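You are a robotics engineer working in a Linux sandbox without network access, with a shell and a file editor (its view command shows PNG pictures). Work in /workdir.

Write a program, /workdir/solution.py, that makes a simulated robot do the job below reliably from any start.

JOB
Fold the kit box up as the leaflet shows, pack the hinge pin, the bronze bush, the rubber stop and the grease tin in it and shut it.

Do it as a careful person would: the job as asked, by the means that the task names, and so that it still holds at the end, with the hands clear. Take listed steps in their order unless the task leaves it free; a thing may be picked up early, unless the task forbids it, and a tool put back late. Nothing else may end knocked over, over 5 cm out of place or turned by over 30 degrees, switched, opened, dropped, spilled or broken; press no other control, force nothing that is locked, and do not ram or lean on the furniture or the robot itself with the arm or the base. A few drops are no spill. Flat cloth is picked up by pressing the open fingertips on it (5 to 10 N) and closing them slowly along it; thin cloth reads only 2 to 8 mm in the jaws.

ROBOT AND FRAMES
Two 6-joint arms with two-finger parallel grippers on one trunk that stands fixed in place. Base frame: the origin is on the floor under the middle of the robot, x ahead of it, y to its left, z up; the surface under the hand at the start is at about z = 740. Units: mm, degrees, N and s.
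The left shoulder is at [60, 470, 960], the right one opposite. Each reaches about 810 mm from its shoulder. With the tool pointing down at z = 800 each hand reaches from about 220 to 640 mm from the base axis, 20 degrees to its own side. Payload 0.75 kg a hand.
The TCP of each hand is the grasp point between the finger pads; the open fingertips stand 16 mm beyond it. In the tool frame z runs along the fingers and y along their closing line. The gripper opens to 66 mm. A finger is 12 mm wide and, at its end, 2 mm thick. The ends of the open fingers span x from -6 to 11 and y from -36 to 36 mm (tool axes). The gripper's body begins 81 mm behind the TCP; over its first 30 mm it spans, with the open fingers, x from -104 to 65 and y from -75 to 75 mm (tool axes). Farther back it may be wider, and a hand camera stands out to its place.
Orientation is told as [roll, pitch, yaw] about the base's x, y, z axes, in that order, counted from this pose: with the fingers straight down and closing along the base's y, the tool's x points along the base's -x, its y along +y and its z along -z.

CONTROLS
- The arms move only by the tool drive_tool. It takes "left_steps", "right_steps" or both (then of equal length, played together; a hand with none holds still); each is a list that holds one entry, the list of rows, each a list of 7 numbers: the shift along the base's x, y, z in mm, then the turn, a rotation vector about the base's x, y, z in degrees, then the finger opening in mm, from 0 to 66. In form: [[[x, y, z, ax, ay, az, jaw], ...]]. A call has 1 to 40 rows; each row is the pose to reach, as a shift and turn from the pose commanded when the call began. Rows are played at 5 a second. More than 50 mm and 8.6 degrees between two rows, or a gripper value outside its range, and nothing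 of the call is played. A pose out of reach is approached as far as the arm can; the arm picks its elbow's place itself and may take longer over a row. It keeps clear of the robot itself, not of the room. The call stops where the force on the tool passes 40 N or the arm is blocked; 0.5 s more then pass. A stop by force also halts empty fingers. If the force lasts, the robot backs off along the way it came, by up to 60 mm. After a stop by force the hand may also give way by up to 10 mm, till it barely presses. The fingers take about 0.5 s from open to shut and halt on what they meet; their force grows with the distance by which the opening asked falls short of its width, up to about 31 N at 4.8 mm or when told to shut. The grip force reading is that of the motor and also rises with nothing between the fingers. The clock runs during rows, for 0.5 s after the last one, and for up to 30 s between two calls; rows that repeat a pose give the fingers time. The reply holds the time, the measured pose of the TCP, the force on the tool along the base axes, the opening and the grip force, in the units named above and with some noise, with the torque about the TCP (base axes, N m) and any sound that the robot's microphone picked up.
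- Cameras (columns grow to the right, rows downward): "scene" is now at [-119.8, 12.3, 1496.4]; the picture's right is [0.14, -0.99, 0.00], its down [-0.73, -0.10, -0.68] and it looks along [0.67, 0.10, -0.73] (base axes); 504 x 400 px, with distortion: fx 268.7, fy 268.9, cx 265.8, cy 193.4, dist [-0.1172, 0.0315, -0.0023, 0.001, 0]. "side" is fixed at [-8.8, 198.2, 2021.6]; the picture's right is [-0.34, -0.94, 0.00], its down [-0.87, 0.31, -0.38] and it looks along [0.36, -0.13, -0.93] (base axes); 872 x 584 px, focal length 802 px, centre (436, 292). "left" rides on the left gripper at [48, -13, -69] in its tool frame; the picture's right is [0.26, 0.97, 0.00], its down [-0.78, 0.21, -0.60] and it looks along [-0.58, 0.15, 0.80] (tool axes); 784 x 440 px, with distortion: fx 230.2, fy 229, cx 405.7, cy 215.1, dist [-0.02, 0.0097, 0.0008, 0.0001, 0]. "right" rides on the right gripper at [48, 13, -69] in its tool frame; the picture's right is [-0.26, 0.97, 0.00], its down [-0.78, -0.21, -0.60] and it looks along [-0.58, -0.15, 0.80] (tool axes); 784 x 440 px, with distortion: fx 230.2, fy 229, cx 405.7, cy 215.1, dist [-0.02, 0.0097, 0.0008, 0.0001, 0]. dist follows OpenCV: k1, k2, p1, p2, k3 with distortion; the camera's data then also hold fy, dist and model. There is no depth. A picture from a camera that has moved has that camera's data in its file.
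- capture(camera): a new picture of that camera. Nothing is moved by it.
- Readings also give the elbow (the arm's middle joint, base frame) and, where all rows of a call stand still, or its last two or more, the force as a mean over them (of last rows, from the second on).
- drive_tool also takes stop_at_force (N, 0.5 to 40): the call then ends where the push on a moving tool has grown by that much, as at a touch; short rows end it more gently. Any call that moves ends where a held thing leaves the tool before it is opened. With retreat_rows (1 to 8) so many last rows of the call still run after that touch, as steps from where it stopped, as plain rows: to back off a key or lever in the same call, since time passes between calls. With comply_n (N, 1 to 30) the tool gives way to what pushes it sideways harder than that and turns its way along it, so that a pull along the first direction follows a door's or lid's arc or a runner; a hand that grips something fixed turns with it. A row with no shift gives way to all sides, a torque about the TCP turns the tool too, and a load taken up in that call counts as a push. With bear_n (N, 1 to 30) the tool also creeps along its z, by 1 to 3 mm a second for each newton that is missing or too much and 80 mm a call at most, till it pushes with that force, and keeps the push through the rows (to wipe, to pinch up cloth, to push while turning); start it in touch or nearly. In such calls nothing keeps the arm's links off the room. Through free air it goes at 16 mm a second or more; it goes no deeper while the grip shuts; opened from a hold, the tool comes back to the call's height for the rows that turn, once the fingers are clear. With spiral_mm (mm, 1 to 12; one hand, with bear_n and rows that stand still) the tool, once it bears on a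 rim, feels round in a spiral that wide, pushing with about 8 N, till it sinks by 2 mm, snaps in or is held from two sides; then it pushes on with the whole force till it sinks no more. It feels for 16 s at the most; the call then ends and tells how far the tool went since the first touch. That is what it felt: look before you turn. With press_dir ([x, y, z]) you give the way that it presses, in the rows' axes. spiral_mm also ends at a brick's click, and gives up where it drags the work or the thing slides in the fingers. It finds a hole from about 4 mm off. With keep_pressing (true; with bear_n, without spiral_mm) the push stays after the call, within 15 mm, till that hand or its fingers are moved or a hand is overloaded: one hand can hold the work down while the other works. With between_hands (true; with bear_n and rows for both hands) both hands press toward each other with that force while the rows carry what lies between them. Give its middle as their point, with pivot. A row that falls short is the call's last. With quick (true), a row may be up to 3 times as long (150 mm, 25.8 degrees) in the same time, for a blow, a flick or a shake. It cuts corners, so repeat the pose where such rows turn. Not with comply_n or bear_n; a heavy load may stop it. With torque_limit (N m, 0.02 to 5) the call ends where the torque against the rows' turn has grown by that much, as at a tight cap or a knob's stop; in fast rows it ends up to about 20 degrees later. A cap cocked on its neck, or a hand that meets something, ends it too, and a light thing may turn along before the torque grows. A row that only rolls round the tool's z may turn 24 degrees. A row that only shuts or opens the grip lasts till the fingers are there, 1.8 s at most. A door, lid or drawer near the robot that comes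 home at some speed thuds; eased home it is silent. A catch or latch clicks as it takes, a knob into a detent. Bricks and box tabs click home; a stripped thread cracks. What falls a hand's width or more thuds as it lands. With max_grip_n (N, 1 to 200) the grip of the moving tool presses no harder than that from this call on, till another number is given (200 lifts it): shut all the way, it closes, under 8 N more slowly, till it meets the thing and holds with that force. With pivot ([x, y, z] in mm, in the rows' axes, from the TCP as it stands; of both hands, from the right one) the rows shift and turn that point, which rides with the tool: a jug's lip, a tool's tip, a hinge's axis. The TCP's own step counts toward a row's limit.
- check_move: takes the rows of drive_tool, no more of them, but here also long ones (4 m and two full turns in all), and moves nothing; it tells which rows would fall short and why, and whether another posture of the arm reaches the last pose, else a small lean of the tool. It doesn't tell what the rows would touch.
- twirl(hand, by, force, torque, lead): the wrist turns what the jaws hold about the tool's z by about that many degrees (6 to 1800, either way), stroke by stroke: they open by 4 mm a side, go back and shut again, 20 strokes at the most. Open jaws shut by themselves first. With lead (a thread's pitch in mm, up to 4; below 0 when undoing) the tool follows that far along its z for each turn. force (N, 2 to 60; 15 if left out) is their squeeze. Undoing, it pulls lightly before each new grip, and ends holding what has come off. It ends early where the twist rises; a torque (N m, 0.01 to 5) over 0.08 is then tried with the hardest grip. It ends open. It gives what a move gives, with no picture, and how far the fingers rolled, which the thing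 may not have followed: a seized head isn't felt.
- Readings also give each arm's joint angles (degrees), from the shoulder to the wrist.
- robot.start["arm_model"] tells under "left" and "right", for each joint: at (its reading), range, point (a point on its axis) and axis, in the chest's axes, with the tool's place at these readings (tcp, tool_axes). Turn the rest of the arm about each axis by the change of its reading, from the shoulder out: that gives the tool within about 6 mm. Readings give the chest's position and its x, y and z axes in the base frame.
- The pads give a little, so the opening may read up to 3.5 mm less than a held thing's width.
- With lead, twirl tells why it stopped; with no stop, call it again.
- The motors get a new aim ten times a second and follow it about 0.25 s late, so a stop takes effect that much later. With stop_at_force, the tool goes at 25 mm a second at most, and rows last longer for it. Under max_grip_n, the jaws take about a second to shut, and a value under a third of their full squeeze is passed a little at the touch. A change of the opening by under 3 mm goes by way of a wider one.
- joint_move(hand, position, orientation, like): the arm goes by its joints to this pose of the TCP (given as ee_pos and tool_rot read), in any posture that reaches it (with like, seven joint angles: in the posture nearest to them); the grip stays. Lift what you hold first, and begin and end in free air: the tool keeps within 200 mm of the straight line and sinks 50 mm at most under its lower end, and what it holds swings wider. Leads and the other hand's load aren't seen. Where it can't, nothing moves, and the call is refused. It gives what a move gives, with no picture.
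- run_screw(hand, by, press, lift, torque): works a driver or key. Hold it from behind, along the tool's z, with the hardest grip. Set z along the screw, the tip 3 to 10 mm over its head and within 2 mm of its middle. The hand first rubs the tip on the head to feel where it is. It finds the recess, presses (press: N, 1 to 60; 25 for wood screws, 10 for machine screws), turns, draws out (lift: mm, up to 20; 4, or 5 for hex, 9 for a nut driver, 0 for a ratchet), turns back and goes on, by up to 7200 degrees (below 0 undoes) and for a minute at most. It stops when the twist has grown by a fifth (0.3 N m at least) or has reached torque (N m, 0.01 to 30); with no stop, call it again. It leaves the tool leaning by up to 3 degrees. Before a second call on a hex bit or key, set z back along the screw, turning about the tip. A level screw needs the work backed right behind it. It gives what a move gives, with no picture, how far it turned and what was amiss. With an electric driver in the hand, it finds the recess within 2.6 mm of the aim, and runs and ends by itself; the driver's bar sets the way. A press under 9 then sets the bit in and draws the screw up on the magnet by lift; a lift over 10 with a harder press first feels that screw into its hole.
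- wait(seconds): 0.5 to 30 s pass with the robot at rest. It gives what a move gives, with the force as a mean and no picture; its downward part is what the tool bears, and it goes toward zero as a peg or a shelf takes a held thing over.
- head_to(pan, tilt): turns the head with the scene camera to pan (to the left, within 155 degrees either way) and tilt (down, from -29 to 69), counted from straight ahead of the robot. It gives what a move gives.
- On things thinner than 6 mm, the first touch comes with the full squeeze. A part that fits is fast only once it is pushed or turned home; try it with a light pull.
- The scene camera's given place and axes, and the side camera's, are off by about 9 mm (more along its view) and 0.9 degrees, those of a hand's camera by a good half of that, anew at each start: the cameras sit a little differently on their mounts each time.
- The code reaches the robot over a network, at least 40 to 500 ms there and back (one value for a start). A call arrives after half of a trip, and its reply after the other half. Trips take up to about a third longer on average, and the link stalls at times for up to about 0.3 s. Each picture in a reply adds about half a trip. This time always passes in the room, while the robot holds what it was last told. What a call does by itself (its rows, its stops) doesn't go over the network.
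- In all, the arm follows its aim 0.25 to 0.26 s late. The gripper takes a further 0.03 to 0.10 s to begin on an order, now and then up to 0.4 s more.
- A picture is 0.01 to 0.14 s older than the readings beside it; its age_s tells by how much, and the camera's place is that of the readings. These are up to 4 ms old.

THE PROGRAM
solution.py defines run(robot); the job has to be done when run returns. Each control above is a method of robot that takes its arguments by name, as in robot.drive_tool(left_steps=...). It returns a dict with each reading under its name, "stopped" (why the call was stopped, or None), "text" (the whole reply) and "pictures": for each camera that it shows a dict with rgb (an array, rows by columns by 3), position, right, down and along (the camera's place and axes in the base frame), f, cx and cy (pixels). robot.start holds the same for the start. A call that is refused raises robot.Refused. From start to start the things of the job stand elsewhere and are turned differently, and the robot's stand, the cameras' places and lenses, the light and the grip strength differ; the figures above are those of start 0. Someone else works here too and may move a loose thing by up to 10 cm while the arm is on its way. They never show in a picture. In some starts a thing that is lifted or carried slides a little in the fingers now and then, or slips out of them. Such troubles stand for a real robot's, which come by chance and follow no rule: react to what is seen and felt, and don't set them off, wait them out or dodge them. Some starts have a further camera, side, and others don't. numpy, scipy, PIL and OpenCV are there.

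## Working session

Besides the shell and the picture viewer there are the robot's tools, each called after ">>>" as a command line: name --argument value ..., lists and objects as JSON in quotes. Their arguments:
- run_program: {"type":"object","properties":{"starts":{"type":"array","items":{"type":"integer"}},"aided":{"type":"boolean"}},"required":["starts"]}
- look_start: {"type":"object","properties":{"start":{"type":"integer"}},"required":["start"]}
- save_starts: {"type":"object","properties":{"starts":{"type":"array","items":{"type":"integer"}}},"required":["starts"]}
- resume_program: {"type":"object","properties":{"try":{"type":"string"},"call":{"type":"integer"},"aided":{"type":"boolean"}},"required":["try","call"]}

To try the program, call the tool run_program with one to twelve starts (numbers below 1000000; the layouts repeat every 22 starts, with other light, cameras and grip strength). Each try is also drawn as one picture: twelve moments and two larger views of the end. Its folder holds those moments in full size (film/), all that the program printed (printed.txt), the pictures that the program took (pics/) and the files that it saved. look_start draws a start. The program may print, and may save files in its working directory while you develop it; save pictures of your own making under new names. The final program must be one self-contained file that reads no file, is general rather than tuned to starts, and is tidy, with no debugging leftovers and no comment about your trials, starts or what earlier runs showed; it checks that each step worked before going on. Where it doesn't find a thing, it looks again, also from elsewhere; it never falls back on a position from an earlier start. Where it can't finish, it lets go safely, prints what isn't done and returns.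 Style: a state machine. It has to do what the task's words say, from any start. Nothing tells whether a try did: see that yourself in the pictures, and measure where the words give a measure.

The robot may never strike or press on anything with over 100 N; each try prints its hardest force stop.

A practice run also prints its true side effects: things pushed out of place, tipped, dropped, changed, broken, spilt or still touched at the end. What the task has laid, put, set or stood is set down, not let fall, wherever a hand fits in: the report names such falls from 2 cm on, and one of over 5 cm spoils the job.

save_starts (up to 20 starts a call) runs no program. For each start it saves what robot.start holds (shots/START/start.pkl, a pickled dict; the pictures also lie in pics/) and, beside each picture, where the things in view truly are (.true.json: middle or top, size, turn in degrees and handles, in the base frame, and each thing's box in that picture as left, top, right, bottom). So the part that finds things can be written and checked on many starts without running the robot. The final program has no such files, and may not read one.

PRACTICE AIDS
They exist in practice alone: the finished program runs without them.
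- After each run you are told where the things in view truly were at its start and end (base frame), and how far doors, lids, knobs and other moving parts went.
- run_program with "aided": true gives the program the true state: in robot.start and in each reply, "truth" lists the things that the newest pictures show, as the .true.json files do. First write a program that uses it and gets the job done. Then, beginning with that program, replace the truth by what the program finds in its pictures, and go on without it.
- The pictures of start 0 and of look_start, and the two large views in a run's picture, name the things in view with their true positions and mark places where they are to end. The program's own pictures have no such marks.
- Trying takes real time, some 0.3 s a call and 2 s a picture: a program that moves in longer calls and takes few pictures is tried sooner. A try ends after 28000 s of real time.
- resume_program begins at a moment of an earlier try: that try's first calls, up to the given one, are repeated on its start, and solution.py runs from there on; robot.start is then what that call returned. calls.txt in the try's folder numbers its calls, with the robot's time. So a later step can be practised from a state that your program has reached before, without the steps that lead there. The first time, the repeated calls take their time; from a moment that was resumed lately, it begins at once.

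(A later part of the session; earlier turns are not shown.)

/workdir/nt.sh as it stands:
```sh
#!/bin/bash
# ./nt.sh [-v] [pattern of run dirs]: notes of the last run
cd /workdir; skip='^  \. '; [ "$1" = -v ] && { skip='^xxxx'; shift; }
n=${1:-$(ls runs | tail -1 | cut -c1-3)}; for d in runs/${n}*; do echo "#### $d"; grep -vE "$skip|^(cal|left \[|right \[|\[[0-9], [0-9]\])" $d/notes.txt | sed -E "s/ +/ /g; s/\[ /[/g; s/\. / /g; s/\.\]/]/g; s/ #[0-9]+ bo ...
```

>>> run_program --starts '[23,27,24,25,26,28,29,31]' --aided true

```text
start 23: the program ran to its end; ended at 1518 s after 830 calls; force stops 1, the hardest at 40 N; side effects: none; picture: runs/053_start23/film.png
truly, at the start (base frame, mm): kit box middle [339.0, 95.0, 741.0], turned -179.0 degrees; hinge pin middle [336.0, -328.0, 750.0], turned -95.0 degrees; kit box inside top [339.0, 93.0, 743.0], turned -179.0 degrees; bronze bush middle [517.0, -478.0, 750.0], turned -160.0 degrees; rubber stop middle [550.0, 382.0, 750.0], turned 63.0 degrees; grease tin middle [422.0, 355.0, 750.0], turned 14.0 degrees; kit box lid middle [341.0, -102.0, 741.0], turned to 0.0 degrees (shut 90.0, open 0.0); kit box lid flap middle [343.0, -194.0, 741.0], turned to 0.0 degrees (shut 90.0, open 0.0); kit box right lid wing middle [236.0, -107.0, 741.0], turned to 0.0 degrees (shut 90.0, open 0.0); kit box back wall middle [340.0, -6.0, 741.0], turned to -0.0 degrees (shut 90.0, open 0.0); kit box left lid wing middle [447.0, -104.0, 741.0], turned to 0.0 degrees (shut 90.0, open 0.0); kit box right back ear middle [224.0, -7.0, 741.0], turned to 0.0 degrees (shut 90.0, open 0.0); kit box left back ear middle [456.0, -4.0, 741.0], turned to 0.0 degrees (shut 90.0, open 0.0); kit box front wall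 middle [337.0, 196.0, 741.0], turned to -0.0 degrees (shut 90.0, open 0.0); kit box wall top middle [337.0, 224.0, 741.0], turned to -0.0 degrees (shut 90.0, open 0.0); kit box inner wall middle [336.0, 252.0, 741.0], turned to 0.0 degrees (shut 90.0, open 0.0)
truly, at the end (base frame, mm): kit box middle [404.0, 59.0, 741.0], turned 179.0 degrees; hinge pin middle [376.0, 34.0, 753.0], turned 0.0 degrees; kit box inside top [404.0, 58.0, 743.0], turned 179.0 degrees; bronze bush middle [454.0, 28.0, 753.0], turned -140.0 degrees; rubber stop middle [376.0, 89.0, 753.0], turned -102.0 degrees; grease tin middle [442.0, 80.0, 753.0], turned -6.0 degrees; kit box wall top middle [405.0, 133.0, 791.0], turned to 81.2 degrees (shut 90.0, open 0.0); kit box front wall middle [405.0, 136.0, 766.0], turned to 89.5 degrees (shut 90.0, open 0.0); kit box inner wall middle [405.0, 129.0, 767.0], turned to 97.8 degrees (shut 90.0, open 0.0); kit box lid flap middle [405.0, 124.0, 766.0], turned to 85.8 degrees (shut 90.0, open 0.0); kit box right front ear middle [344.0, 133.0, 765.0], turned to 89.6 degrees (shut 90.0, open 0.0); kit box left front ear middle [468.0, 132.0, 766.0], turned to 89.6 degrees (shut 90.0, open 0.0); kit box lid middle [404.0, 52.0, 788.0], turned to 94.0 degrees (shut 90.0, open 0.0); kit box right lid wing middle [319.0, 56.0, 770.0], turned to 95.2 degrees (shut 90.0, open 0.0); kit box right side middle [314.0, 60.0, 766.0], turned to 91.5 degrees (shut 90.0, open 0.0); kit box left lid wing middle [489.0, 54.0, 770.0], turned to 96.9 degrees (shut 90.0, open 0.0)
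truly, parts that move: kit box lid turns from 90 (shut) to 0 (open) degrees: 0 at the start, -0.3 to 94 on the way, 94 at the end; kit box lid flap turns from 90 (shut) to 0 (open) degrees: 0 at the start, -13.2 to 107.1 on the way, 85.8 at the end; kit box right lid wing turns from 90 (shut) to 0 (open) degrees: 0 at the start, 0 to 160.1 on the way, 95.2 at the end; kit box back wall turns from 90 (shut) to 0 (open) degrees: -0 at the start, -1 to 90.7 on the way, 87.6 at the end; kit box left lid wing turns from 90 (shut) to 0 (open) degrees: 0 at the start, 0 to 163.2 on the way, 96.9 at the end; kit box right back ear turns from 90 (shut) to 0 (open) degrees: 0 at the start, -71.4 to 164.3 on the way, 90.6 at the end; kit box left back ear turns from 90 (shut) to 0 (open) degrees: 0 at the start, -29.5 to 164.4 on the way, 89.7 at the end; kit box front wall turns from 90 (shut) to 0 (open) degrees: -0 at the start, -0.2 to 90.6 on the way, 89.5 at the end
near side loosened: stopped in row 16 (left hand): the force on the tool passed its limit at 40 N (the readings are from after the stop); the commanded pose is now the measured one
front wall locked: stopped in row 3 (left hand): the arm was blocked (hand on something outside); the commanded pose is now the measured one

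start 27: the program ran to its end; ended at 1429 s after 760 calls; force stops 0; side effects: none; picture: runs/053_start27/film.png
truly, at the start (base frame, mm): kit box middle [471.0, 140.0, 741.0], turned 151.0 degrees; hinge pin middle [665.0, -189.0, 750.0], turned -141.0 degrees; kit box inside top [470.0, 139.0, 743.0], turned 151.0 degrees; bronze bush middle [455.0, -319.0, 750.0], turned -58.0 degrees; rubber stop middle [632.0, 499.0, 750.0], turned -55.0 degrees; grease tin middle [446.0, 457.0, 750.0], turned -84.0 degrees; kit box lid middle [376.0, -33.0, 741.0], turned to -0.0 degrees (shut 90.0, open 0.0); kit box lid flap middle [333.0, -113.0, 741.0], turned to 0.0 degrees (shut 90.0, open 0.0); kit box right lid wing middle [282.0, 15.0, 741.0], turned to 0.0 degrees (shut 90.0, open 0.0); kit box back wall middle [422.0, 51.0, 741.0], turned to -0.0 degrees (shut 90.0, open 0.0); kit box left lid wing middle [468.0, -86.0, 741.0], turned to 0.0 degrees (shut 90.0, open 0.0); kit box right back ear middle [321.0, 107.0, 741.0], turned to 0.0 degrees (shut 90.0, open 0.0); kit box left back ear middle [524.0, -4.0, 741.0], turned to 0.0 degrees (shut 90.0, open 0.0); kit box right front ear middle [418.0, 286.0, 741.0], turned to -0.0 degrees (shut 90.0, open 0.0); kit box right side middle [369.0, 196.0, 741.0], turned to 0.0 degrees (shut 90.0, open 0.0); kit box left side middle [573.0, 85.0, 741.0], turned to 0.0 degrees (shut 90.0, open 0.0)
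truly, at the end (base frame, mm): kit box middle [413.0, 59.0, 741.0], turned -179.0 degrees; hinge pin middle [386.0, 25.0, 753.0], turned -179.0 degrees; kit box inside top [413.0, 57.0, 743.0], turned -179.0 degrees; bronze bush middle [462.0, 30.0, 753.0], turned -136.0 degrees; rubber stop middle [384.0, 82.0, 753.0], turned -98.0 degrees; grease tin middle [455.0, 79.0, 753.0], turned 58.0 degrees; kit box wall top middle [411.0, 132.0, 791.0], turned to 80.6 degrees (shut 90.0, open 0.0); kit box front wall middle [411.0, 136.0, 766.0], turned to 89.5 degrees (shut 90.0, open 0.0); kit box inner wall middle [411.0, 129.0, 767.0], turned to 98.4 degrees (shut 90.0, open 0.0); kit box lid flap middle [411.0, 124.0, 767.0], turned to 86.0 degrees (shut 90.0, open 0.0); kit box right front ear middle [349.0, 131.0, 766.0], turned to 89.6 degrees (shut 90.0, open 0.0); kit box left front ear middle [474.0, 134.0, 766.0], turned to 89.6 degrees (shut 90.0, open 0.0); kit box lid middle [413.0, 52.0, 789.0], turned to 93.7 degrees (shut 90.0, open 0.0); kit box right lid wing middle [328.0, 52.0, 770.0], turned to 95.1 degrees (shut 90.0, open 0.0); kit box right side middle [322.0, 57.0, 766.0], turned to 90.0 degrees (shut 90.0, open 0.0); kit box left lid wing middle [499.0, 57.0, 770.0], turned to 94.7 degrees (shut 90.0, open 0.0)
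truly, parts that move: kit box lid turns from 90 (shut) to 0 (open) degrees: -0 at the start, -0.3 to 93.7 on the way, 93.7 at the end; kit box lid flap turns from 90 (shut) to 0 (open) degrees: 0 at the start, -14.6 to 104.6 on the way, 86 at the end; kit box right lid wing turns from 90 (shut) to 0 (open) degrees: 0 at the start, 0 to 159.4 on the way, 95.1 at the end; kit box back wall turns from 90 (shut) to 0 (open) degrees: -0 at the start, -1 to 90.7 on the way, 87.6 at the end; kit box left lid wing turns from 90 (shut) to 0 (open) degrees: 0 at the start, 0 to 158.5 on the way, 94.7 at the end; kit box right back ear turns from 90 (shut) to 0 (open) degrees: 0 at the start, -73.5 to 164.3 on the way, 89.9 at the end; kit box left back ear turns from 90 (shut) to 0 (open) degrees: 0 at the start, -29 to 161.8 on the way, 89.9 at the end; kit box right front ear turns from 90 (shut) to 0 (open) degrees: -0 at the start, -73.5 to 154 on the way, 89.6 at the end

start 24: the program ran to its end; ended at 1392 s after 736 calls; force stops 0; side effects: none; picture: runs/053_start24/film.png
truly, at the start (base frame, mm): kit box middle [383.0, -41.0, 741.0], turned 164.0 degrees; hinge pin middle [456.0, -492.0, 750.0], turned 55.0 degrees; kit box inside top [383.0, -43.0, 743.0], turned 164.0 degrees; bronze bush middle [521.0, -273.0, 750.0], turned -136.0 degrees; rubber stop middle [490.0, 270.0, 750.0], turned 56.0 degrees; grease tin middle [381.0, 247.0, 750.0], turned 94.0 degrees; kit box right front ear middle [299.0, 89.0, 741.0], turned to -0.0 degrees (shut 90.0, open 0.0); kit box inner wall middle [426.0, 109.0, 741.0], turned to -0.0 degrees (shut 90.0, open 0.0); kit box wall top middle [418.0, 83.0, 741.0], turned to -0.0 degrees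 (shut 90.0, open 0.0); kit box front wall middle [411.0, 56.0, 741.0], turned to -0.0 degrees (shut 90.0, open 0.0); kit box left lid wing middle [430.0, -263.0, 741.0], turned to 0.0 degrees (shut 90.0, open 0.0); kit box lid middle [329.0, -231.0, 741.0], turned to -0.0 degrees (shut 90.0, open 0.0); kit box right side middle [271.0, -10.0, 741.0], turned to -0.0 degrees (shut 90.0, open 0.0); kit box left back ear middle [467.0, -170.0, 741.0], turned to 0.0 degrees (shut 90.0, open 0.0); kit box back wall middle [355.0, -139.0, 741.0], turned to -0.0 degrees (shut 90.0, open 0.0); kit box lid flap middle [304.0, -319.0, 741.0], turned to 0.0 degrees (shut 90.0, open 0.0)
truly, at the end (base frame, mm): kit box middle [402.0, 71.0, 741.0], turned -178.0 degrees; hinge pin middle [372.0, 31.0, 753.0], turned -179.0 degrees; kit box inside top [402.0, 69.0, 743.0], turned -178.0 degrees; rubber stop middle [369.0, 92.0, 753.0], turned -98.0 degrees; grease tin middle [439.0, 94.0, 753.0], turned 16.0 degrees; kit box wall top middle [400.0, 144.0, 791.0], turned to 80.5 degrees (shut 90.0, open 0.0); kit box front wall middle [400.0, 147.0, 766.0], turned to 89.5 degrees (shut 90.0, open 0.0); kit box inner wall middle [400.0, 140.0, 767.0], turned to 98.5 degrees (shut 90.0, open 0.0); kit box lid flap middle [400.0, 136.0, 767.0], turned to 86.1 degrees (shut 90.0, open 0.0); kit box right front ear middle [338.0, 142.0, 765.0], turned to 89.6 degrees (shut 90.0, open 0.0); kit box left front ear middle [462.0, 146.0, 766.0], turned to 89.6 degrees (shut 90.0, open 0.0); kit box lid middle [402.0, 64.0, 789.0], turned to 93.6 degrees (shut 90.0, open 0.0); kit box right lid wing middle [317.0, 64.0, 770.0], turned to 94.8 degrees (shut 90.0, open 0.0); kit box right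 side middle [311.0, 68.0, 766.0], turned to 91.5 degrees (shut 90.0, open 0.0); kit box left lid wing middle [487.0, 69.0, 770.0], turned to 97.9 degrees (shut 90.0, open 0.0); kit box left side middle [493.0, 73.0, 766.0], turned to 90.7 degrees (shut 90.0, open 0.0)
truly, parts that move: kit box right front ear turns from 90 (shut) to 0 (open) degrees: -0 at the start, -74.9 to 156.4 on the way, 89.6 at the end; kit box inner wall turns from 90 (shut) to 0 (open) degrees: -0 at the start, -0 to 110 on the way, 98.5 at the end; kit box wall top turns from 90 (shut) to 0 (open) degrees: -0 at the start, -0 to 97.8 on the way, 80.5 at the end; kit box front wall turns from 90 (shut) to 0 (open) degrees: -0 at the start, -0.2 to 90.5 on the way, 89.5 at the end; kit box left lid wing turns from 90 (shut) to 0 (open) degrees: 0 at the start, 0 to 164.5 on the way, 97.9 at the end; kit box lid turns from 90 (shut) to 0 (open) degrees: -0 at the start, -0.3 to 93.6 on the way, 93.6 at the end; kit box right side turns from 90 (shut) to 0 (open) degrees: -0 at the start, -0 to 159.7 on the way, 91.5 at the end; kit box left back ear turns from 90 (shut) to 0 (open) degrees: 0 at the start, -70.7 to 164.6 on the way, 89.6 at the end

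start 25: the program ran to its end; ended at 1478 s after 782 calls; force stops 0; side effects: none; picture: runs/053_start25/film.png
truly, at the start (base frame, mm): kit box middle [437.0, 65.0, 741.0], turned -8.0 degrees; hinge pin middle [538.0, -310.0, 750.0], turned 148.0 degrees; kit box inside top [437.0, 66.0, 743.0], turned -8.0 degrees; bronze bush middle [333.0, -300.0, 750.0], turned 104.0 degrees; rubber stop middle [312.0, 370.0, 750.0], turned -79.0 degrees; grease tin middle [283.0, 247.0, 750.0], turned -89.0 degrees; kit box lid middle [465.0, 260.0, 741.0], turned to 0.0 degrees (shut 90.0, open 0.0); kit box left lid wing middle [361.0, 278.0, 741.0], turned to 0.0 degrees (shut 90.0, open 0.0); kit box back wall middle [451.0, 165.0, 741.0], turned to -0.0 degrees (shut 90.0, open 0.0); kit box left back ear middle [337.0, 181.0, 741.0], turned to 0.0 degrees (shut 90.0, open 0.0); kit box lid flap middle [478.0, 350.0, 741.0], turned to 0.0 degrees (shut 90.0, open 0.0); kit box right lid wing middle [570.0, 248.0, 741.0], turned to 0.0 degrees (shut 90.0, open 0.0); kit box right back ear middle [566.0, 148.0, 741.0], turned to 0.0 degrees (shut 90.0, open 0.0); kit box left side middle [322.0, 81.0, 741.0], turned to 0.0 degrees (shut 90.0, open 0.0); kit box left front ear middle [308.0, -20.0, 741.0], turned to -0.0 degrees (shut 90.0, open 0.0); kit box right side middle [552.0, 48.0, 741.0], turned to 0.0 degrees (shut 90.0, open 0.0)
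truly, at the end (base frame, mm): kit box middle [413.0, -42.0, 741.0], turned -2.0 degrees; hinge pin middle [387.0, -66.0, 753.0], turned -1.0 degrees; kit box inside top [413.0, -41.0, 743.0], turned -2.0 degrees; rubber stop middle [380.0, -11.0, 753.0], turned 139.0 degrees; grease tin middle [455.0, -15.0, 753.0], turned 130.0 degrees; kit box wall top middle [411.0, -116.0, 791.0], turned to 80.7 degrees (shut 90.0, open 0.0); kit box front wall middle [411.0, -119.0, 766.0], turned to 89.5 degrees (shut 90.0, open 0.0); kit box inner wall middle [411.0, -112.0, 767.0], turned to 98.4 degrees (shut 90.0, open 0.0); kit box left front ear middle [350.0, -114.0, 765.0], turned to 89.6 degrees (shut 90.0, open 0.0); kit box lid flap middle [412.0, -107.0, 765.0], turned to 85.3 degrees (shut 90.0, open 0.0); kit box right front ear middle [474.0, -117.0, 766.0], turned to 89.6 degrees (shut 90.0, open 0.0); kit box lid middle [413.0, -35.0, 788.0], turned to 94.4 degrees (shut 90.0, open 0.0); kit box left lid wing middle [328.0, -35.0, 769.0], turned to 95.9 degrees (shut 90.0, open 0.0); kit box left side middle [322.0, -40.0, 766.0], turned to 91.4 degrees (shut 90.0, open 0.0); kit box back wall middle [415.0, 35.0, 766.0], turned to 87.6 degrees (shut 90.0, open 0.0); kit box left back ear middle [352.0, 32.0, 765.0], turned to 90.4 degrees (shut 90.0, open 0.0)
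truly, parts that move: kit box lid turns from 90 (shut) to 0 (open) degrees: 0 at the start, -0.3 to 94.4 on the way, 94.4 at the end; kit box left lid wing turns from 90 (shut) to 0 (open) degrees: 0 at the start, 0 to 164.1 on the way, 95.9 at the end; kit box back wall turns from 90 (shut) to 0 (open) degrees: -0 at the start, -1.2 to 90.8 on the way, 87.6 at the end; kit box left back ear turns from 90 (shut) to 0 (open) degrees: 0 at the start, -75 to 164.3 on the way, 90.4 at the end; kit box lid flap turns from 90 (shut) to 0 (open) degrees: 0 at the start, -14 to 105.2 on the way, 85.3 at the end; kit box right lid wing turns from 90 (shut) to 0 (open) degrees: 0 at the start, 0 to 165.8 on the way, 99.5 at the end; kit box right back ear turns from 90 (shut) to 0 (open) degrees: 0 at the start, -36.1 to 165.1 on the way, 89.6 at the end; kit box left side turns from 90 (shut) to 0 (open) degrees: 0 at the start, 0 to 159.7 on the way, 91.4 at the end

start 26: the program ran to its end; ended at 1616 s after 824 calls; force stops 0; side effects: none; picture: runs/053_start26/film.png
truly, at the start (base frame, mm): kit box middle [443.0, -93.0, 741.0], turned -153.0 degrees; hinge pin middle [400.0, -342.0, 750.0], turned -64.0 degrees; kit box inside top [444.0, -94.0, 743.0], turned -153.0 degrees; bronze bush middle [333.0, -316.0, 750.0], turned -89.0 degrees; rubber stop middle [407.0, 264.0, 750.0], turned -75.0 degrees; grease tin middle [428.0, 500.0, 750.0], turned -151.0 degrees; kit box right side middle [339.0, -145.0, 741.0], turned to 0.0 degrees (shut 90.0, open 0.0); kit box right back ear middle [384.0, -235.0, 741.0], turned to 0.0 degrees (shut 90.0, open 0.0); kit box right front ear middle [293.0, -53.0, 741.0], turned to -0.0 degrees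 (shut 90.0, open 0.0); kit box inner wall middle [373.0, 47.0, 741.0], turned to 0.0 degrees (shut 90.0, open 0.0); kit box wall top middle [385.0, 23.0, 741.0], turned to -0.0 degrees (shut 90.0, open 0.0); kit box front wall middle [398.0, -2.0, 741.0], turned to -0.0 degrees (shut 90.0, open 0.0); kit box back wall middle [488.0, -183.0, 741.0], turned to -0.0 degrees (shut 90.0, open 0.0); kit box right lid wing middle [438.0, -319.0, 741.0], turned to 0.0 degrees (shut 90.0, open 0.0); kit box left front ear middle [501.0, 51.0, 741.0], turned to -0.0 degrees (shut 90.0, open 0.0); kit box lid middle [531.0, -269.0, 741.0], turned to 0.0 degrees (shut 90.0, open 0.0)
truly, at the end (base frame, mm): kit box middle [404.0, 56.0, 741.0], turned -179.0 degrees; hinge pin middle [385.0, 20.0, 753.0], turned -180.0 degrees; kit box inside top [404.0, 54.0, 743.0], turned -179.0 degrees; bronze bush middle [457.0, 26.0, 753.0], turned 71.0 degrees; rubber stop middle [374.0, 81.0, 753.0], turned 80.0 degrees; grease tin middle [443.0, 76.0, 753.0], turned 29.0 degrees; kit box wall top middle [403.0, 129.0, 791.0], turned to 82.5 degrees (shut 90.0, open 0.0); kit box front wall middle [403.0, 133.0, 766.0], turned to 89.5 degrees (shut 90.0, open 0.0); kit box inner wall middle [403.0, 126.0, 767.0], turned to 96.6 degrees (shut 90.0, open 0.0); kit box lid flap middle [403.0, 121.0, 767.0], turned to 85.9 degrees (shut 90.0, open 0.0); kit box left front ear middle [466.0, 130.0, 766.0], turned to 89.6 degrees (shut 90.0, open 0.0); kit box lid middle [404.0, 49.0, 789.0], turned to 93.9 degrees (shut 90.0, open 0.0); kit box right lid wing middle [319.0, 51.0, 770.0], turned to 95.8 degrees (shut 90.0, open 0.0); kit box right side middle [313.0, 55.0, 766.0], turned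 to 91.4 degrees (shut 90.0, open 0.0); kit box back wall middle [405.0, -22.0, 766.0], turned to 87.6 degrees (shut 90.0, open 0.0); kit box left lid wing middle [489.0, 53.0, 770.0], turned to 97.7 degrees (shut 90.0, open 0.0)
truly, parts that move: kit box right side turns from 90 (shut) to 0 (open) degrees: 0 at the start, 0 to 158.4 on the way, 91.4 at the end; kit box right back ear turns from 90 (shut) to 0 (open) degrees: 0 at the start, -70.6 to 164.3 on the way, 90.6 at the end; kit box right front ear turns from 90 (shut) to 0 (open) degrees: -0 at the start, -70.6 to 157.1 on the way, 89.6 at the end; kit box inner wall turns from 90 (shut) to 0 (open) degrees: 0 at the start, 0 to 106.6 on the way, 96.6 at the end; kit box wall top turns from 90 (shut) to 0 (open) degrees: -0 at the start, -0 to 98 on the way, 82.5 at the end; kit box front wall turns from 90 (shut) to 0 (open) degrees: -0 at the start, -0.2 to 90.6 on the way, 89.5 at the end; kit box back wall turns from 90 (shut) to 0 (open) degrees: -0 at the start, -0.5 to 90.8 on the way, 87.6 at the end; kit box right lid wing turns from 90 (shut) to 0 (open) degrees: 0 at the start, 0 to 160.9 on the way, 95.8 at the end
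box within reach: a pose was out of reach
front wall locked: stopped in row 3 (left hand): the arm was blocked (hand on something outside); the commanded pose is now the measured one

start 28: the program ran to its end; ended at 1714 s after 740 calls; force stops 1, the hardest at 40 N; side effects: none; picture: runs/053_start28/film.png
truly, at the start (base frame, mm): kit box middle [396.0, 7.0, 741.0], turned 164.0 degrees; hinge pin middle [366.0, -354.0, 750.0], turned -101.0 degrees; kit box inside top [395.0, 5.0, 743.0], turned 164.0 degrees; bronze bush middle [542.0, -302.0, 750.0], turned 166.0 degrees; rubber stop middle [563.0, 366.0, 750.0], turned -109.0 degrees; grease tin middle [372.0, 304.0, 750.0], turned 146.0 degrees; kit box wall top middle [431.0, 131.0, 741.0], turned to -0.0 degrees (shut 90.0, open 0.0); kit box inner wall middle [438.0, 158.0, 741.0], turned to 0.0 degrees (shut 90.0, open 0.0); kit box front wall middle [423.0, 105.0, 741.0], turned to -0.0 degrees (shut 90.0, open 0.0); kit box right front ear middle [312.0, 137.0, 741.0], turned to -0.0 degrees (shut 90.0, open 0.0); kit box back wall middle [368.0, -90.0, 741.0], turned to -0.0 degrees (shut 90.0, open 0.0); kit box lid middle [342.0, -183.0, 741.0], turned to 0.0 degrees (shut 90.0, open 0.0); kit box right back ear middle [257.0, -58.0, 741.0], turned to 0.0 degrees (shut 90.0, open 0.0); kit box right lid wing middle [239.0, -157.0, 741.0], turned to 0.0 degrees (shut 90.0, open 0.0); kit box right side middle [284.0, 39.0, 741.0], turned to -0.0 degrees (shut 90.0, open 0.0); kit box left front ear middle [535.0, 74.0, 741.0], turned to -0.0 degrees (shut 90.0, open 0.0)
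truly, at the end (base frame, mm): kit box middle [416.0, 51.0, 741.0], turned 178.0 degrees; hinge pin middle [389.0, 26.0, 753.0], turned -1.0 degrees; kit box inside top [416.0, 49.0, 743.0], turned 178.0 degrees; bronze bush middle [466.0, 21.0, 753.0], turned -174.0 degrees; rubber stop middle [389.0, 80.0, 753.0], turned 96.0 degrees; grease tin middle [457.0, 72.0, 753.0], turned 104.0 degrees; kit box wall top middle [419.0, 125.0, 791.0], turned to 80.4 degrees (shut 90.0, open 0.0); kit box right front ear middle [357.0, 126.0, 765.0], turned to 89.6 degrees (shut 90.0, open 0.0); kit box front wall middle [419.0, 128.0, 766.0], turned to 89.5 degrees (shut 90.0, open 0.0); kit box inner wall middle [418.0, 121.0, 768.0], turned to 98.6 degrees (shut 90.0, open 0.0); kit box lid flap middle [418.0, 116.0, 766.0], turned to 85.4 degrees (shut 90.0, open 0.0); kit box left front ear middle [481.0, 123.0, 766.0], turned to 89.6 degrees (shut 90.0, open 0.0); kit box lid middle [416.0, 44.0, 788.0], turned to 94.3 degrees (shut 90.0, open 0.0); kit box right side middle [326.0, 54.0, 766.0], turned to 91.5 degrees (shut 90.0, open 0.0); kit box right lid wing middle [331.0, 49.0, 769.0], turned to 94.4 degrees (shut 90.0, open 0.0); kit box back wall middle [414.0, -27.0, 766.0], turned to 87.6 degrees (shut 90.0, open 0.0)
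truly, parts that move: kit box wall top turns from 90 (shut) to 0 (open) degrees: -0 at the start, -0 to 97 on the way, 80.4 at the end; kit box inner wall turns from 90 (shut) to 0 (open) degrees: 0 at the start, 0 to 109.1 on the way, 98.6 at the end; kit box front wall turns from 90 (shut) to 0 (open) degrees: -0 at the start, -0.2 to 90.5 on the way, 89.5 at the end; kit box right front ear turns from 90 (shut) to 0 (open) degrees: -0 at the start, -75.8 to 153.4 on the way, 89.6 at the end; kit box back wall turns from 90 (shut) to 0 (open) degrees: -0 at the start, -0.7 to 90.7 on the way, 87.6 at the end; kit box lid turns from 90 (shut) to 0 (open) degrees: 0 at the start, -0.3 to 94.3 on the way, 94.3 at the end; kit box right back ear turns from 90 (shut) to 0 (open) degrees: 0 at the start, -75.7 to 166.9 on the way, 90.5 at the end; kit box right lid wing turns from 90 (shut) to 0 (open) degrees: 0 at the start, 0 to 158.8 on the way, 94.4 at the end
back wall up and flap in: stopped in row 8 (left hand): the force on the tool passed its limit at 40 N (the readings are from after the stop); the commanded pose is now the measured one

start 29: the program ran to its end; ended at 1534 s after 773 calls; force stops 0; side effects: none; picture: runs/053_start29/film.png
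truly, at the start (base frame, mm): kit box middle [432.0, -84.0, 741.0], turned -1.0 degrees; hinge pin middle [478.0, -336.0, 750.0], turned 81.0 degrees; kit box inside top [432.0, -82.0, 743.0], turned -1.0 degrees; bronze bush middle [441.0, -486.0, 750.0], turned -165.0 degrees; rubber stop middle [397.0, 404.0, 750.0], turned -94.0 degrees; grease tin middle [635.0, 325.0, 750.0], turned -130.0 degrees; kit box left front ear middle [315.0, -185.0, 741.0], turned to -0.0 degrees (shut 90.0, open 0.0); kit box front wall middle [431.0, -185.0, 741.0], turned to -0.0 degrees (shut 90.0, open 0.0); kit box wall top middle [431.0, -213.0, 741.0], turned to -0.0 degrees (shut 90.0, open 0.0); kit box inner wall middle [430.0, -240.0, 741.0], turned to -0.0 degrees (shut 90.0, open 0.0); kit box left side middle [316.0, -83.0, 741.0], turned to 0.0 degrees (shut 90.0, open 0.0); kit box left lid wing middle [329.0, 118.0, 741.0], turned to 0.0 degrees (shut 90.0, open 0.0); kit box right front ear middle [547.0, -188.0, 741.0], turned to -0.0 degrees (shut 90.0, open 0.0); kit box right side middle [548.0, -85.0, 741.0], turned to 0.0 degrees (shut 90.0, open 0.0); kit box left back ear middle [317.0, 18.0, 741.0], turned to 0.0 degrees (shut 90.0, open 0.0); kit box back wall middle [433.0, 17.0, 741.0], turned to -0.0 degrees (shut 90.0, open 0.0)
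truly, at the end (base frame, mm): kit box middle [402.0, -60.0, 741.0], turned 0.0 degrees; hinge pin middle [378.0, -84.0, 753.0], turned -1.0 degrees; kit box inside top [402.0, -59.0, 743.0], turned 0.0 degrees; bronze bush middle [460.0, -92.0, 753.0], turned -94.0 degrees; rubber stop middle [372.0, -34.0, 753.0], turned 79.0 degrees; grease tin middle [438.0, -38.0, 753.0], turned 170.0 degrees; kit box wall top middle [402.0, -134.0, 791.0], turned to 81.1 degrees (shut 90.0, open 0.0); kit box front wall middle [402.0, -137.0, 766.0], turned to 89.5 degrees (shut 90.0, open 0.0); kit box inner wall middle [402.0, -130.0, 767.0], turned to 98.0 degrees (shut 90.0, open 0.0); kit box left front ear middle [340.0, -133.0, 765.0], turned to 89.6 degrees (shut 90.0, open 0.0); kit box lid flap middle [402.0, -125.0, 767.0], turned to 86.1 degrees (shut 90.0, open 0.0); kit box right front ear middle [464.0, -134.0, 766.0], turned to 89.6 degrees (shut 90.0, open 0.0); kit box lid middle [402.0, -53.0, 789.0], turned to 93.7 degrees (shut 90.0, open 0.0); kit box left lid wing middle [317.0, -55.0, 770.0], turned to 95.7 degrees (shut 90.0, open 0.0); kit box left side middle [311.0, -59.0, 766.0], turned to 91.4 degrees (shut 90.0, open 0.0); kit box right lid wing middle [487.0, -57.0, 770.0], turned to 97.8 degrees (shut 90.0, open 0.0)
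truly, parts that move: kit box left front ear turns from 90 (shut) to 0 (open) degrees: -0 at the start, -72.4 to 155.9 on the way, 89.6 at the end; kit box front wall turns from 90 (shut) to 0 (open) degrees: -0 at the start, -0.2 to 90.6 on the way, 89.5 at the end; kit box wall top turns from 90 (shut) to 0 (open) degrees: -0 at the start, -0 to 97.3 on the way, 81.1 at the end; kit box inner wall turns from 90 (shut) to 0 (open) degrees: -0 at the start, -0 to 109.3 on the way, 98 at the end; kit box left side turns from 90 (shut) to 0 (open) degrees: 0 at the start, 0 to 158.9 on the way, 91.4 at the end; kit box left lid wing turns from 90 (shut) to 0 (open) degrees: 0 at the start, 0 to 160.9 on the way, 95.7 at the end; kit box right front ear turns from 90 (shut) to 0 (open) degrees: -0 at the start, -53.1 to 153.4 on the way, 89.6 at the end; kit box right side turns from 90 (shut) to 0 (open) degrees: 0 at the start, 0 to 153.2 on the way, 89.8 at the end
front wall locked: stopped in row 3 (right hand): the arm was blocked (hand on something outside); the commanded pose is now the measured one
hinge pin packed: the fingers missed the hinge pin

start 31: the program ran to its end; ended at 1272 s after 687 calls; force stops 0; side effects: none; picture: runs/053_start31/film.png
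truly, at the start (base frame, mm): kit box middle [332.0, -8.0, 741.0], turned -17.0 degrees; hinge pin middle [269.0, -363.0, 750.0], turned 108.0 degrees; kit box inside top [332.0, -6.0, 743.0], turned -17.0 degrees; bronze bush middle [343.0, -325.0, 750.0], turned 55.0 degrees; rubber stop middle [319.0, 377.0, 750.0], turned -98.0 degrees; grease tin middle [634.0, 183.0, 750.0], turned 59.0 degrees; kit box lid middle [390.0, 181.0, 741.0], turned to 0.0 degrees (shut 90.0, open 0.0); kit box back wall middle [362.0, 89.0, 741.0], turned to -0.0 degrees (shut 90.0, open 0.0); kit box left lid wing middle [290.0, 215.0, 741.0], turned to 0.0 degrees (shut 90.0, open 0.0); kit box lid flap middle [417.0, 268.0, 741.0], turned to 0.0 degrees (shut 90.0, open 0.0); kit box right lid wing middle [492.0, 152.0, 741.0], turned to 0.0 degrees (shut 90.0, open 0.0); kit box right front ear middle [412.0, -140.0, 741.0], turned to -0.0 degrees (shut 90.0, open 0.0); kit box left back ear middle [251.0, 123.0, 741.0], turned to 0.0 degrees (shut 90.0, open 0.0); kit box inner wall middle [285.0, -157.0, 741.0], turned to -0.0 degrees (shut 90.0, open 0.0); kit box right back ear middle [472.0, 54.0, 741.0], turned to 0.0 degrees (shut 90.0, open 0.0); kit box wall top middle [293.0, -131.0, 741.0], turned to -0.0 degrees (shut 90.0, open 0.0)
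truly, at the end (base frame, mm): kit box middle [417.0, -41.0, 741.0], turned -2.0 degrees; hinge pin middle [398.0, -70.0, 753.0], turned 177.0 degrees; kit box inside top [417.0, -39.0, 743.0], turned -2.0 degrees; bronze bush middle [467.0, -73.0, 753.0], turned 172.0 degrees; rubber stop middle [386.0, -15.0, 753.0], turned 78.0 degrees; grease tin middle [454.0, -15.0, 753.0], turned 116.0 degrees; kit box wall top middle [414.0, -115.0, 791.0], turned to 80.7 degrees (shut 90.0, open 0.0); kit box front wall middle [414.0, -118.0, 766.0], turned to 89.5 degrees (shut 90.0, open 0.0); kit box inner wall middle [414.0, -111.0, 767.0], turned to 98.3 degrees (shut 90.0, open 0.0); kit box left front ear middle [352.0, -112.0, 765.0], turned to 89.6 degrees (shut 90.0, open 0.0); kit box lid flap middle [414.0, -106.0, 766.0], turned to 85.5 degrees (shut 90.0, open 0.0); kit box right front ear middle [476.0, -117.0, 766.0], turned to 89.6 degrees (shut 90.0, open 0.0); kit box lid middle [417.0, -34.0, 788.0], turned to 94.3 degrees (shut 90.0, open 0.0); kit box back wall middle [420.0, 36.0, 766.0], turned to 87.6 degrees (shut 90.0, open 0.0); kit box left back ear middle [357.0, 35.0, 765.0], turned to 90.2 degrees (shut 90.0, open 0.0); kit box left lid wing middle [333.0, -33.0, 769.0], turned to 97.8 degrees (shut 90.0, open 0.0)
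truly, parts that move: kit box lid turns from 90 (shut) to 0 (open) degrees: 0 at the start, -0.4 to 94.3 on the way, 94.3 at the end; kit box back wall turns from 90 (shut) to 0 (open) degrees: -0 at the start, -1.1 to 90.8 on the way, 87.6 at the end; kit box left lid wing turns from 90 (shut) to 0 (open) degrees: 0 at the start, 0 to 164.3 on the way, 97.8 at the end; kit box lid flap turns from 90 (shut) to 0 (open) degrees: 0 at the start, -13.6 to 106.1 on the way, 85.5 at the end; kit box right lid wing turns from 90 (shut) to 0 (open) degrees: 0 at the start, 0 to 168.3 on the way, 100.4 at the end; kit box right front ear turns from 90 (shut) to 0 (open) degrees: -0 at the start, -55.6 to 157.7 on the way, 89.6 at the end; kit box left back ear turns from 90 (shut) to 0 (open) degrees: 0 at the start, -76.5 to 165.5 on the way, 90.2 at the end; kit box inner wall turns from 90 (shut) to 0 (open) degrees: -0 at the start, -0 to 109.4 on the way, 98.3 at the end
```

```bash
cd /workdir && cat > sm.sh <<'E'
#!/bin/bash
# short summary of the last run: state marks, troubles, end
./nt.sh "$@" | awk '/^####/{printf "\n%s\n",$0; next} /^== /{m=$2; sub(/@.*/,"",m); if (m ~ /lo[0-9]$/ && m !~ /frwa/) printf "%s(%s) ",m,$NF; else if (m !~ /0$/ || m ~ /^(ro|bo|pa)/) printf "%s ",m; next} /^(TROUBLE|GAVE|STOP|END|Traceback| *File|[A-Za-z]*Error|PART)/{printf "\n%s\n",substr($0,1,150)} /^!/{ if ($0 !~ /click, click/) printf "\n%s\n",substr($0,1,120)}' | grep -v '^$'
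E
chmod +x sm.sh; ./sm.sh
```

```text
#### runs/053_start23
bowire0 fasilo0(fs=5) fasilo1(fs=13) fasilo2(fs=19) bowire1 nesilo0(ns=12) 
!158: stopped in row 16 (left hand): the force on the tool passed its limit at 40 N (the readings are from after the sto
TROUBLE stopped in row 16 (left hand): the force on the tool passed its limit at 40 N (the reading
nesilo1(ns=18) inlo0(inner=10) fawilo0(fw=12) fawilo1(fw=16) fawilo2(fw=25) newilo0(nw=20) fllo0(fw=28) 
!592: stopped in row 3 (left hand): the arm was blocked (hand on something outside)
TROUBLE stopped in row 3 (left hand): the arm was blocked (hand on something outside); the command
frwalo1 bowire2 
END DONE t=1518 real=1908  404,59,179 ffe=90 fw=97 flap=86 front=90 inner=98 lid=94 nfe=90 ns=92 nw=95 rim=81
#### runs/053_start24
romafo0 romafo1 bowire0 fasilo0(fs=12) fasilo1(fs=17) nesilo0(ns=20) inlo0(inner=10) fawilo0(fw=22) newilo0(nw=22) fllo0(flap=24) bowire1 
PART 64 hinge pin 0.98 [388.8 23.1 750 ] [378.0, 25.0, 753.0]
lish1 
END DONE t=1392 real=1681  402,71,-178 ffe=90 fs=91 fw=98 flap=86 front=90 inner=98 lid=94 nfe=90 ns=92 nw=95 rim=80
#### runs/053_start25
PART 15 hinge pin 0.51 None [538.0, -310.0, 750.0]
PART 16 hinge pin 0.68 None [538.0, -310.0, 750.0]
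PART 17 hinge pin 0.52 None [538.0, -310.0, 750.0]
PART 18 hinge pin 0.46 None [538.0, -310.0, 750.0]
PART 19 hinge pin 0.64 None [538.0, -310.0, 750.0]
pafo0 romafo0 bowire0 fasilo0(fs=12) fasilo1(fs=19) bowire1 nesilo0(ns=17) bowire2 inlo0(inner=11) fawilo0(fw=18) newilo0(nw=25) fllo0(flap=23) 
PART 68 hinge pin 0.80 [403 -72.9 750 ] [388.0, -60.0, 753.0]
lish1 
END DONE t=1478 real=1849  413,-42,-2 back=88 ffe=90 flap=85 front=90 inner=98 lid=94 nbe=90 nfe=90 ns=91 nw=96 rim=81
#### runs/053_start26
romafo0 romafo1 
!92: left hand out of reach, approached as far as the arm can: row 2 (row 2: joint 2 at its end (1 is at the shoulder); 
TROUBLE a pose was out of reach
bowire0 bowire1 bowire2 fasilo0(fs=12) fasilo1(fs=21) nesilo0(ns=18) bowire3 inlo0(inner=10) fawilo0(fw=16) fawilo1(fw=24) newilo0(fw=28) fllo0(flap=22) 
!588: stopped in row 3 (left hand): the arm was blocked (hand on something outside)
TROUBLE stopped in row 3 (left hand): the arm was blocked (hand on something outside); the command
frwalo1 bowire4 
END DONE t=1616 real=1903  404,56,-179 back=88 ffe=90 fw=98 flap=86 front=90 inner=97 lid=94 ns=91 nw=96 rim=82
#### runs/053_start27
bowire0 bowire1 fasilo0(fs=10) fasilo1(fs=15) fasilo2(fs=21) nesilo0(ns=21) inlo0(fs=24) fawilo0(fw=19) newilo0(416,50,2) newilo1(fw=16) fllo0(flap=23) bowire2 
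END DONE t=1429 real=1722  413,59,-179 ffe=90 fw=95 flap=86 front=90 inner=98 lid=94 nfe=90 ns=90 nw=95 rim=81
#### runs/053_start28
romafo0 bowire0 bowire1 fasilo0(fs=10) fasilo1(fs=17) nesilo0(ns=18) inlo0(inner=12) fawilo0(fw=13) fawilo1(fw=19) newilo0(nw=23) fllo0(fw=22) 
!581: stopped in row 8 (left hand): the force on the tool passed its limit at 40 N (the readings are from after the stop
TROUBLE stopped in row 8 (left hand): the force on the tool passed its limit at 40 N (the readings
bawaup1 
END DONE t=1713 real=2080  416,51,178 back=88 ffe=90 flap=85 front=90 inner=99 lid=94 nfe=90 ns=92 nw=94 rim=80
#### runs/053_start29
bowire0 fasilo0(fs=12) fasilo1(fs=19) nesilo0(ns=17) inlo0(inner=11) fawilo0(fw=16) fawilo1(fw=25) newilo0(nw=25) fllo0(flap=24) bowire1 
!528: stopped in row 3 (right hand): the arm was blocked (hand on something outside)
TROUBLE stopped in row 3 (right hand): the arm was blocked (hand on something outside); the comman
frwalo1 bowire2 
TROUBLE the fingers missed the hinge pin
hipipa1 
END DONE t=1534 real=1876  402,-60,0 ffe=90 fw=98 flap=86 front=90 inner=98 lid=94 nfe=90 ns=91 nw=96 rim=81
#### runs/053_start31
bowire0 fasilo0(fs=10) fasilo1(fs=17) bowire1 nesilo0(ns=18) inlo0(inner=11) fawilo0(fw=20) newilo0(nw=25) fllo0(flap=25) 
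END DONE t=1272 real=1562  417,-41,-2 back=88 ffe=90 flap=86 front=90 inner=98 lid=94 nbe=90 nfe=90 nw=98 rim=81
```

```bash
cd /workdir && cp -r src bak/src_053; for s in 23 26 29; do ./nt.sh -v 053_start$s | sed -n '/^free/,/== bowire/p' | head -16 | cut -c1-130; echo; done; ./nt.sh -v 053_start28 | sed -n '/== fawiin0/,/== bawaup1/p' | cut -c1-130;  ./nt.sh 053 | grep -E "^(####|== lish|laid|grasp)" | cut -c1-90 | sed -E 's/ 750 ?\]/]/; s/ 753 ?\]/]/' | awk '/^laid/{printf " | %s\n",$0;next} /^grasp/{printf "%s",$0;next} {print}'
```

```text
free [51 129 1] j66 m[0 -1 0]  418,40,177 front=20 inner=20 rim=49
  !530: stopped in row 2 (left hand): the held thing left the tool
  !532: stopped in row 2 (left hand): the held thing left the tool
rolled [-30 20 4] j28 m[4 -5 -5]  418,35,177 ffe=90 fs=90 front=88 inner=52 nfe=90 rim=97
  !534: stopped in row 1 (left hand): the held thing left the tool
  !535: stopped in row 1 (left hand): the held thing left the tool
!554: heard: click, click
locked [-9 8 5] j8 m[5 -3 2]  416,38,178 inner=100 rim=80
SEE 58 [0.5 0.9 0 ] [(310, 1), (319, 1)] rim:49/80 inner:17/99
== frwalo0@468 414,40,-3 front=89 rim=49 inner=17 ns=92 nfe=84 fs=90
!592: stopped in row 3 (left hand): the arm was blocked (hand on something outside)
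TROUBLE stopped in row 3 (left hand): the arm was blocked (hand on something outside); the command
== frwalo1@564 424,29,-8 rim=81 inner=98 nfe=90 ffe=90
== bowire2@600 411,53,1 

free [54 131 0] j66 m[-1 1 -2]  418,48,-178 front=22 rim=54
rolled [-26 20 -1] j28 m[-1 0 -4]  419,47,-179 ffe=90 fs=90 front=90 inner=50 rim=97
!548: heard: click, click
locked [-5 12 -1] j9 m[-1 2 -3]  418,47,-179 inner=100 rim=80
SEE 62 [0.4 -1.2 0.3] [(319, 1), (323, 1)] rim:55/80 inner:9/99 far front ear:82/90
== frwalo0@475 424,43,1 front=89 rim=55 ns=92 nfe=84 fs=90 ffe=82
!588: stopped in row 3 (left hand): the arm was blocked (hand on something outside)
TROUBLE stopped in row 3 (left hand): the arm was blocked (hand on something outside); the command
== frwalo1@558 435,27,-4 rim=81 inner=98 nfe=90 ffe=90
== bowire4@596 412,50,2 

free [53 128 0] j66 m[-1 0 0]  408,-59,-2 front=23 inner=19 rim=51
  !469: stopped in row 2 (right hand): the held thing left the tool
  !471: stopped in row 2 (right hand): the held thing left the tool
rolled [-27 20 1] j28 m[1 -2 -5]  409,-58,-2 ffe=90 front=88 inner=52 rim=97
  !473: stopped in row 1 (right hand): the held thing left the tool
  !474: stopped in row 1 (right hand): the held thing left the tool
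  !475: stopped in row 1 (right hand): the held thing left the tool
!488: heard: click, click
locked [-12 11 0] j11 m[0 -4 -3]  411,-54,-2 TILT 1 front=90 inner=101 rim=80
SEE 52 [0.2 0.5 0 ] [(313, 1), (329, 1)] rim:54/80 inner:8/100
== frwalo0@413 415,-42,-1 front=90 rim=54 ns=92 nfe=87 fs=90
!528: stopped in row 3 (right hand): the arm was blocked (hand on something outside)
TROUBLE stopped in row 3 (right hand): the arm was blocked (hand on something outside); the comman
== frwalo1@498 424,-25,4 rim=81 inner=98 nfe=90 ffe=90
== bowire2@536 411,-50,-1 

== fawiin0@540 425,41,0 fw=99
!581: stopped in row 8 (left hand): the force on the tool passed its limit at 40 N (the readings are from after the stop)
TROUBLE stopped in row 8 (left hand): the force on the tool passed its limit at 40 N (the readings
== bawaup0@573 425,44,-2 
gripped 22 [202 26 -1] j2 m[-1 3 -3]  420,46,179 flap=48 inner=99 lid=3
top [-17 217 -4] j2 m[-4 -1 0]  421,44,178 TILT 2 back=91 flap=-14
flap [128 141 -2] j2 m[-2 -3 -4]  421,44,178 back=40 flap=104
== bawaup1@589 426,40,-2 back=42 lid=3 flap=52
#### runs/053_start23
grasp right [265.2 0 0 ] [0.1 0 0 ] 18 17.1 | laid 0.5418588 [383.8 21.8] -1.5 [381.5 21.9]
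grasp right [240 20 0] [260 20 0] 34 24.8 | laid 0.834206 [454.5 20.2] 0.0 [455.3 21]
grasp left [65.2 0 0 ] [260 0 0] 34 33.2 | laid 0.99512273 [377.1 80.8] 79.5 [375.6 74.3]
grasp left [260 20 0] [239.9 20 0 ] 46 44.4 | laid 0.8751687 [444.6 74.3] 0.0 [445.4 74]
== lish0@786 403,59,0 back=91 lid=91 flap=87
#### runs/053_start24
grasp left [60.1 0 0 ] [300 0 0] 34 33.5 | laid 0.892607 [495.1 302.9] -64.0 [497.5 300 750 ]
grasp left [140 0 0] [160 0 0] 46 43.2 | laid 0.9721667 [382.5 342.5] 0.0 [384.2 340.9 750 ]
grasp right [235.8 0 0 ] [0.8 0 0 ] 18 17.2 | laid 0.8260028 [388.4 22.9] 0.5 [385.5 22.6]
grasp right [260 20 0] [260.8 20 0 ] 34 24.7 | laid 0.81339574 [462.7 28.2] 0.0 [459.2 23.4]
grasp left [-64.8 0 0 ] [260.8 0 0 ] 34 33.0 | laid 0.99661154 [377 75.8] 82.5 [378.5 75.2]
grasp left [160 -10 0] [60.8 -10 0 ] 46 42.9 | laid 0.9918857 [446.3 76] 0.0 [448.5 76.2]
== lish0@675 403,57,1 front=97 rim=8 back=85 lid=90 flap=124 nw=124
== lish1@718 403,59,1 front=89 inner=77 back=90 flap=87
#### runs/053_start25
grasp left [140 0 0] [180 0 0] 46 43.1 | laid 0.7808902 [383.2 421.9] 0.0 [384.2 422.7 750 ]
grasp right [-34.9 0 13 ] [177.9 0 13 ] 18 17.1 | laid 0.65782756 [399.7 -72.5] -4.9 [391.2 -68.3]
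grasp right [260 -20 0] [337.9 -20 0 ] 34 24.8 | laid 0.47010478 [463.1 -73] 0.0 [465.1 -72.2]
grasp left [101.2 0 0 ] [317.9 0 0 ] 34 32.9 | laid 0.75391257 [381.9 -12.3] -45.4 [386.9 -16.4]
grasp left [280 20 0] [98 20 0] 46 44.0 | laid 0.95969534 [458.2 -20.6] 0.0 [456.8 -19.3]
== lish0@718 415,-46,-2 rim=12 inner=49 back=85 lid=91 flap=87
== lish1@760 414,-47,-2 front=97 inner=120 back=89 fs=95 fw=54
#### runs/053_start26
grasp right [113.3 0 0 ] [180 0 0] 18 17.2 | laid 0.9108741 [373.4 -422.9] 1.0 [370 -422.7 750 ]
grasp left [105 0 0] [160 0 0] 34 32.8 | laid 0.8488884 [412.2 342] -17.1 [412.5 340.9 750 ]
grasp right [181.1 0 0 ] [0.4 0 0 ] 18 17.2 | laid 0.93947667 [393.2 19.8] 0.0 [387.3 16.4]
grasp right [100 20 0] [260.4 20 0 ] 34 24.6 | laid 0.7529013 [462.1 20.9] 0.0 [461.1 15.9]
grasp left [161.1 0 0 ] [260.4 0 0 ] 34 32.9 | laid 0.9985944 [381.6 73.9] 80.1 [380.7 68.5]
grasp left [240 -10 0] [60.4 -10 0 ] 46 43.9 | laid 0.99444056 [450.5 68.7] 0.0 [451 69]
== lish0@780 410,51,0 back=86 lid=96 flap=87
#### runs/053_start27
grasp right [40.5 -30 0 ] [0.5 -30 0 ] 18 17.2 | laid 0.98005795 [394.1 5.4] -2.3 [394.2 4.5]
grasp right [120 -10 0] [39.5 -10 0 ] 34 25.0 | laid 0.7552911 [469.1 -1.7] 0.0 [468.3 2.8]
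grasp left [-55.7 0 0 ] [261.4 0 0 ] 34 32.9 | laid 0.9955976 [378.7 75] 82.0 [380.1 73.2]
grasp left [260 -20 0] [41.4 -20 0 ] 46 44.2 | laid 0.9755462 [451.7 71.2] 0.0 [450.2 75]
== lish0@715 406,57,1 back=89 lid=93 flap=85 ns=94
#### runs/053_start28
grasp left [160 0 0] [160 0 0] 46 42.8 | laid 0.96966344 [381.6 342.1] 0.0 [384.2 340.9 750 ]
grasp right [258 0 0] [-2.2 0 0 ] 18 17.3 | laid 0.60172814 [406.6 11.9] -5.2 [400.5 11.5]
grasp right [240 20 0] [257.9 20 0 ] 34 24.5 | laid 0.8437594 [478.6 11.3] 0.0 [474.1 7.5]
grasp left [73.5 0 0 ] [277.9 0 0 ] 34 33.3 | laid 0.9965864 [398.7 68.5] -83.6 [396.4 63.4]
grasp left [280 10 0] [238 10 0] 46 43.9 | laid 0.824535 [468.1 61.3] 0.0 [465.9 60.9]
== lish0@696 420,46,-2 back=91 lid=91 flap=87
#### runs/053_start29
grasp right [81.6 0 13 ] [179.8 0 13 ] 18 0.0grasp right [261 0 13] [179.8 0 13 ] 18 17.3 | laid 0.7369583 [393.7 -77.6] -2.1 [385.1 -75.1]
grasp right [260 -20 0] [339.8 -20 0 ] 34 24.2 | laid 0.52511007 [463.5 -80] 0.0 [459.1 -76.3]
grasp left [267.1 10 0 ] [79.8 10 0 ] 34 33.1 | laid 0.9802119 [379.2 -21] 79.4 [379.5 -23.1]
grasp left [160 20 0] [99.7 20 0 ] 46 44.4 | laid 0.96569705 [446.5 -27.2] 0.0 [449.3 -23.4]
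== lish0@728 406,-51,1 back=90 lid=92 flap=87 nw=93 fbe=94
#### runs/053_start31
grasp right [105.3 0 13 ] [177.2 0 13 ] 18 17.3 | laid 0.7728644 [408.6 -59.4] -1.1 [401.1 -60.9]
grasp right [200 -10 0] [317.2 -10 0 ] 34 25.0 | laid 0.77109265 [477.6 -65.1] 0.0 [475.1 -65.6]
grasp left [261.8 10 0 ] [77.2 10 0 ] 34 32.9 | laid 0.995314 [397.2 -14.1] 76.3 [397.8 -8.7]
grasp left [120 30 0] [177.2 30 0 ] 46 43.2 | laid 0.9607691 [468.1 -11.1] 0.0 [467.9 -12.5]
== lish0@642 422,-39,-3 back=91 lid=91 flap=87 nw=95
```

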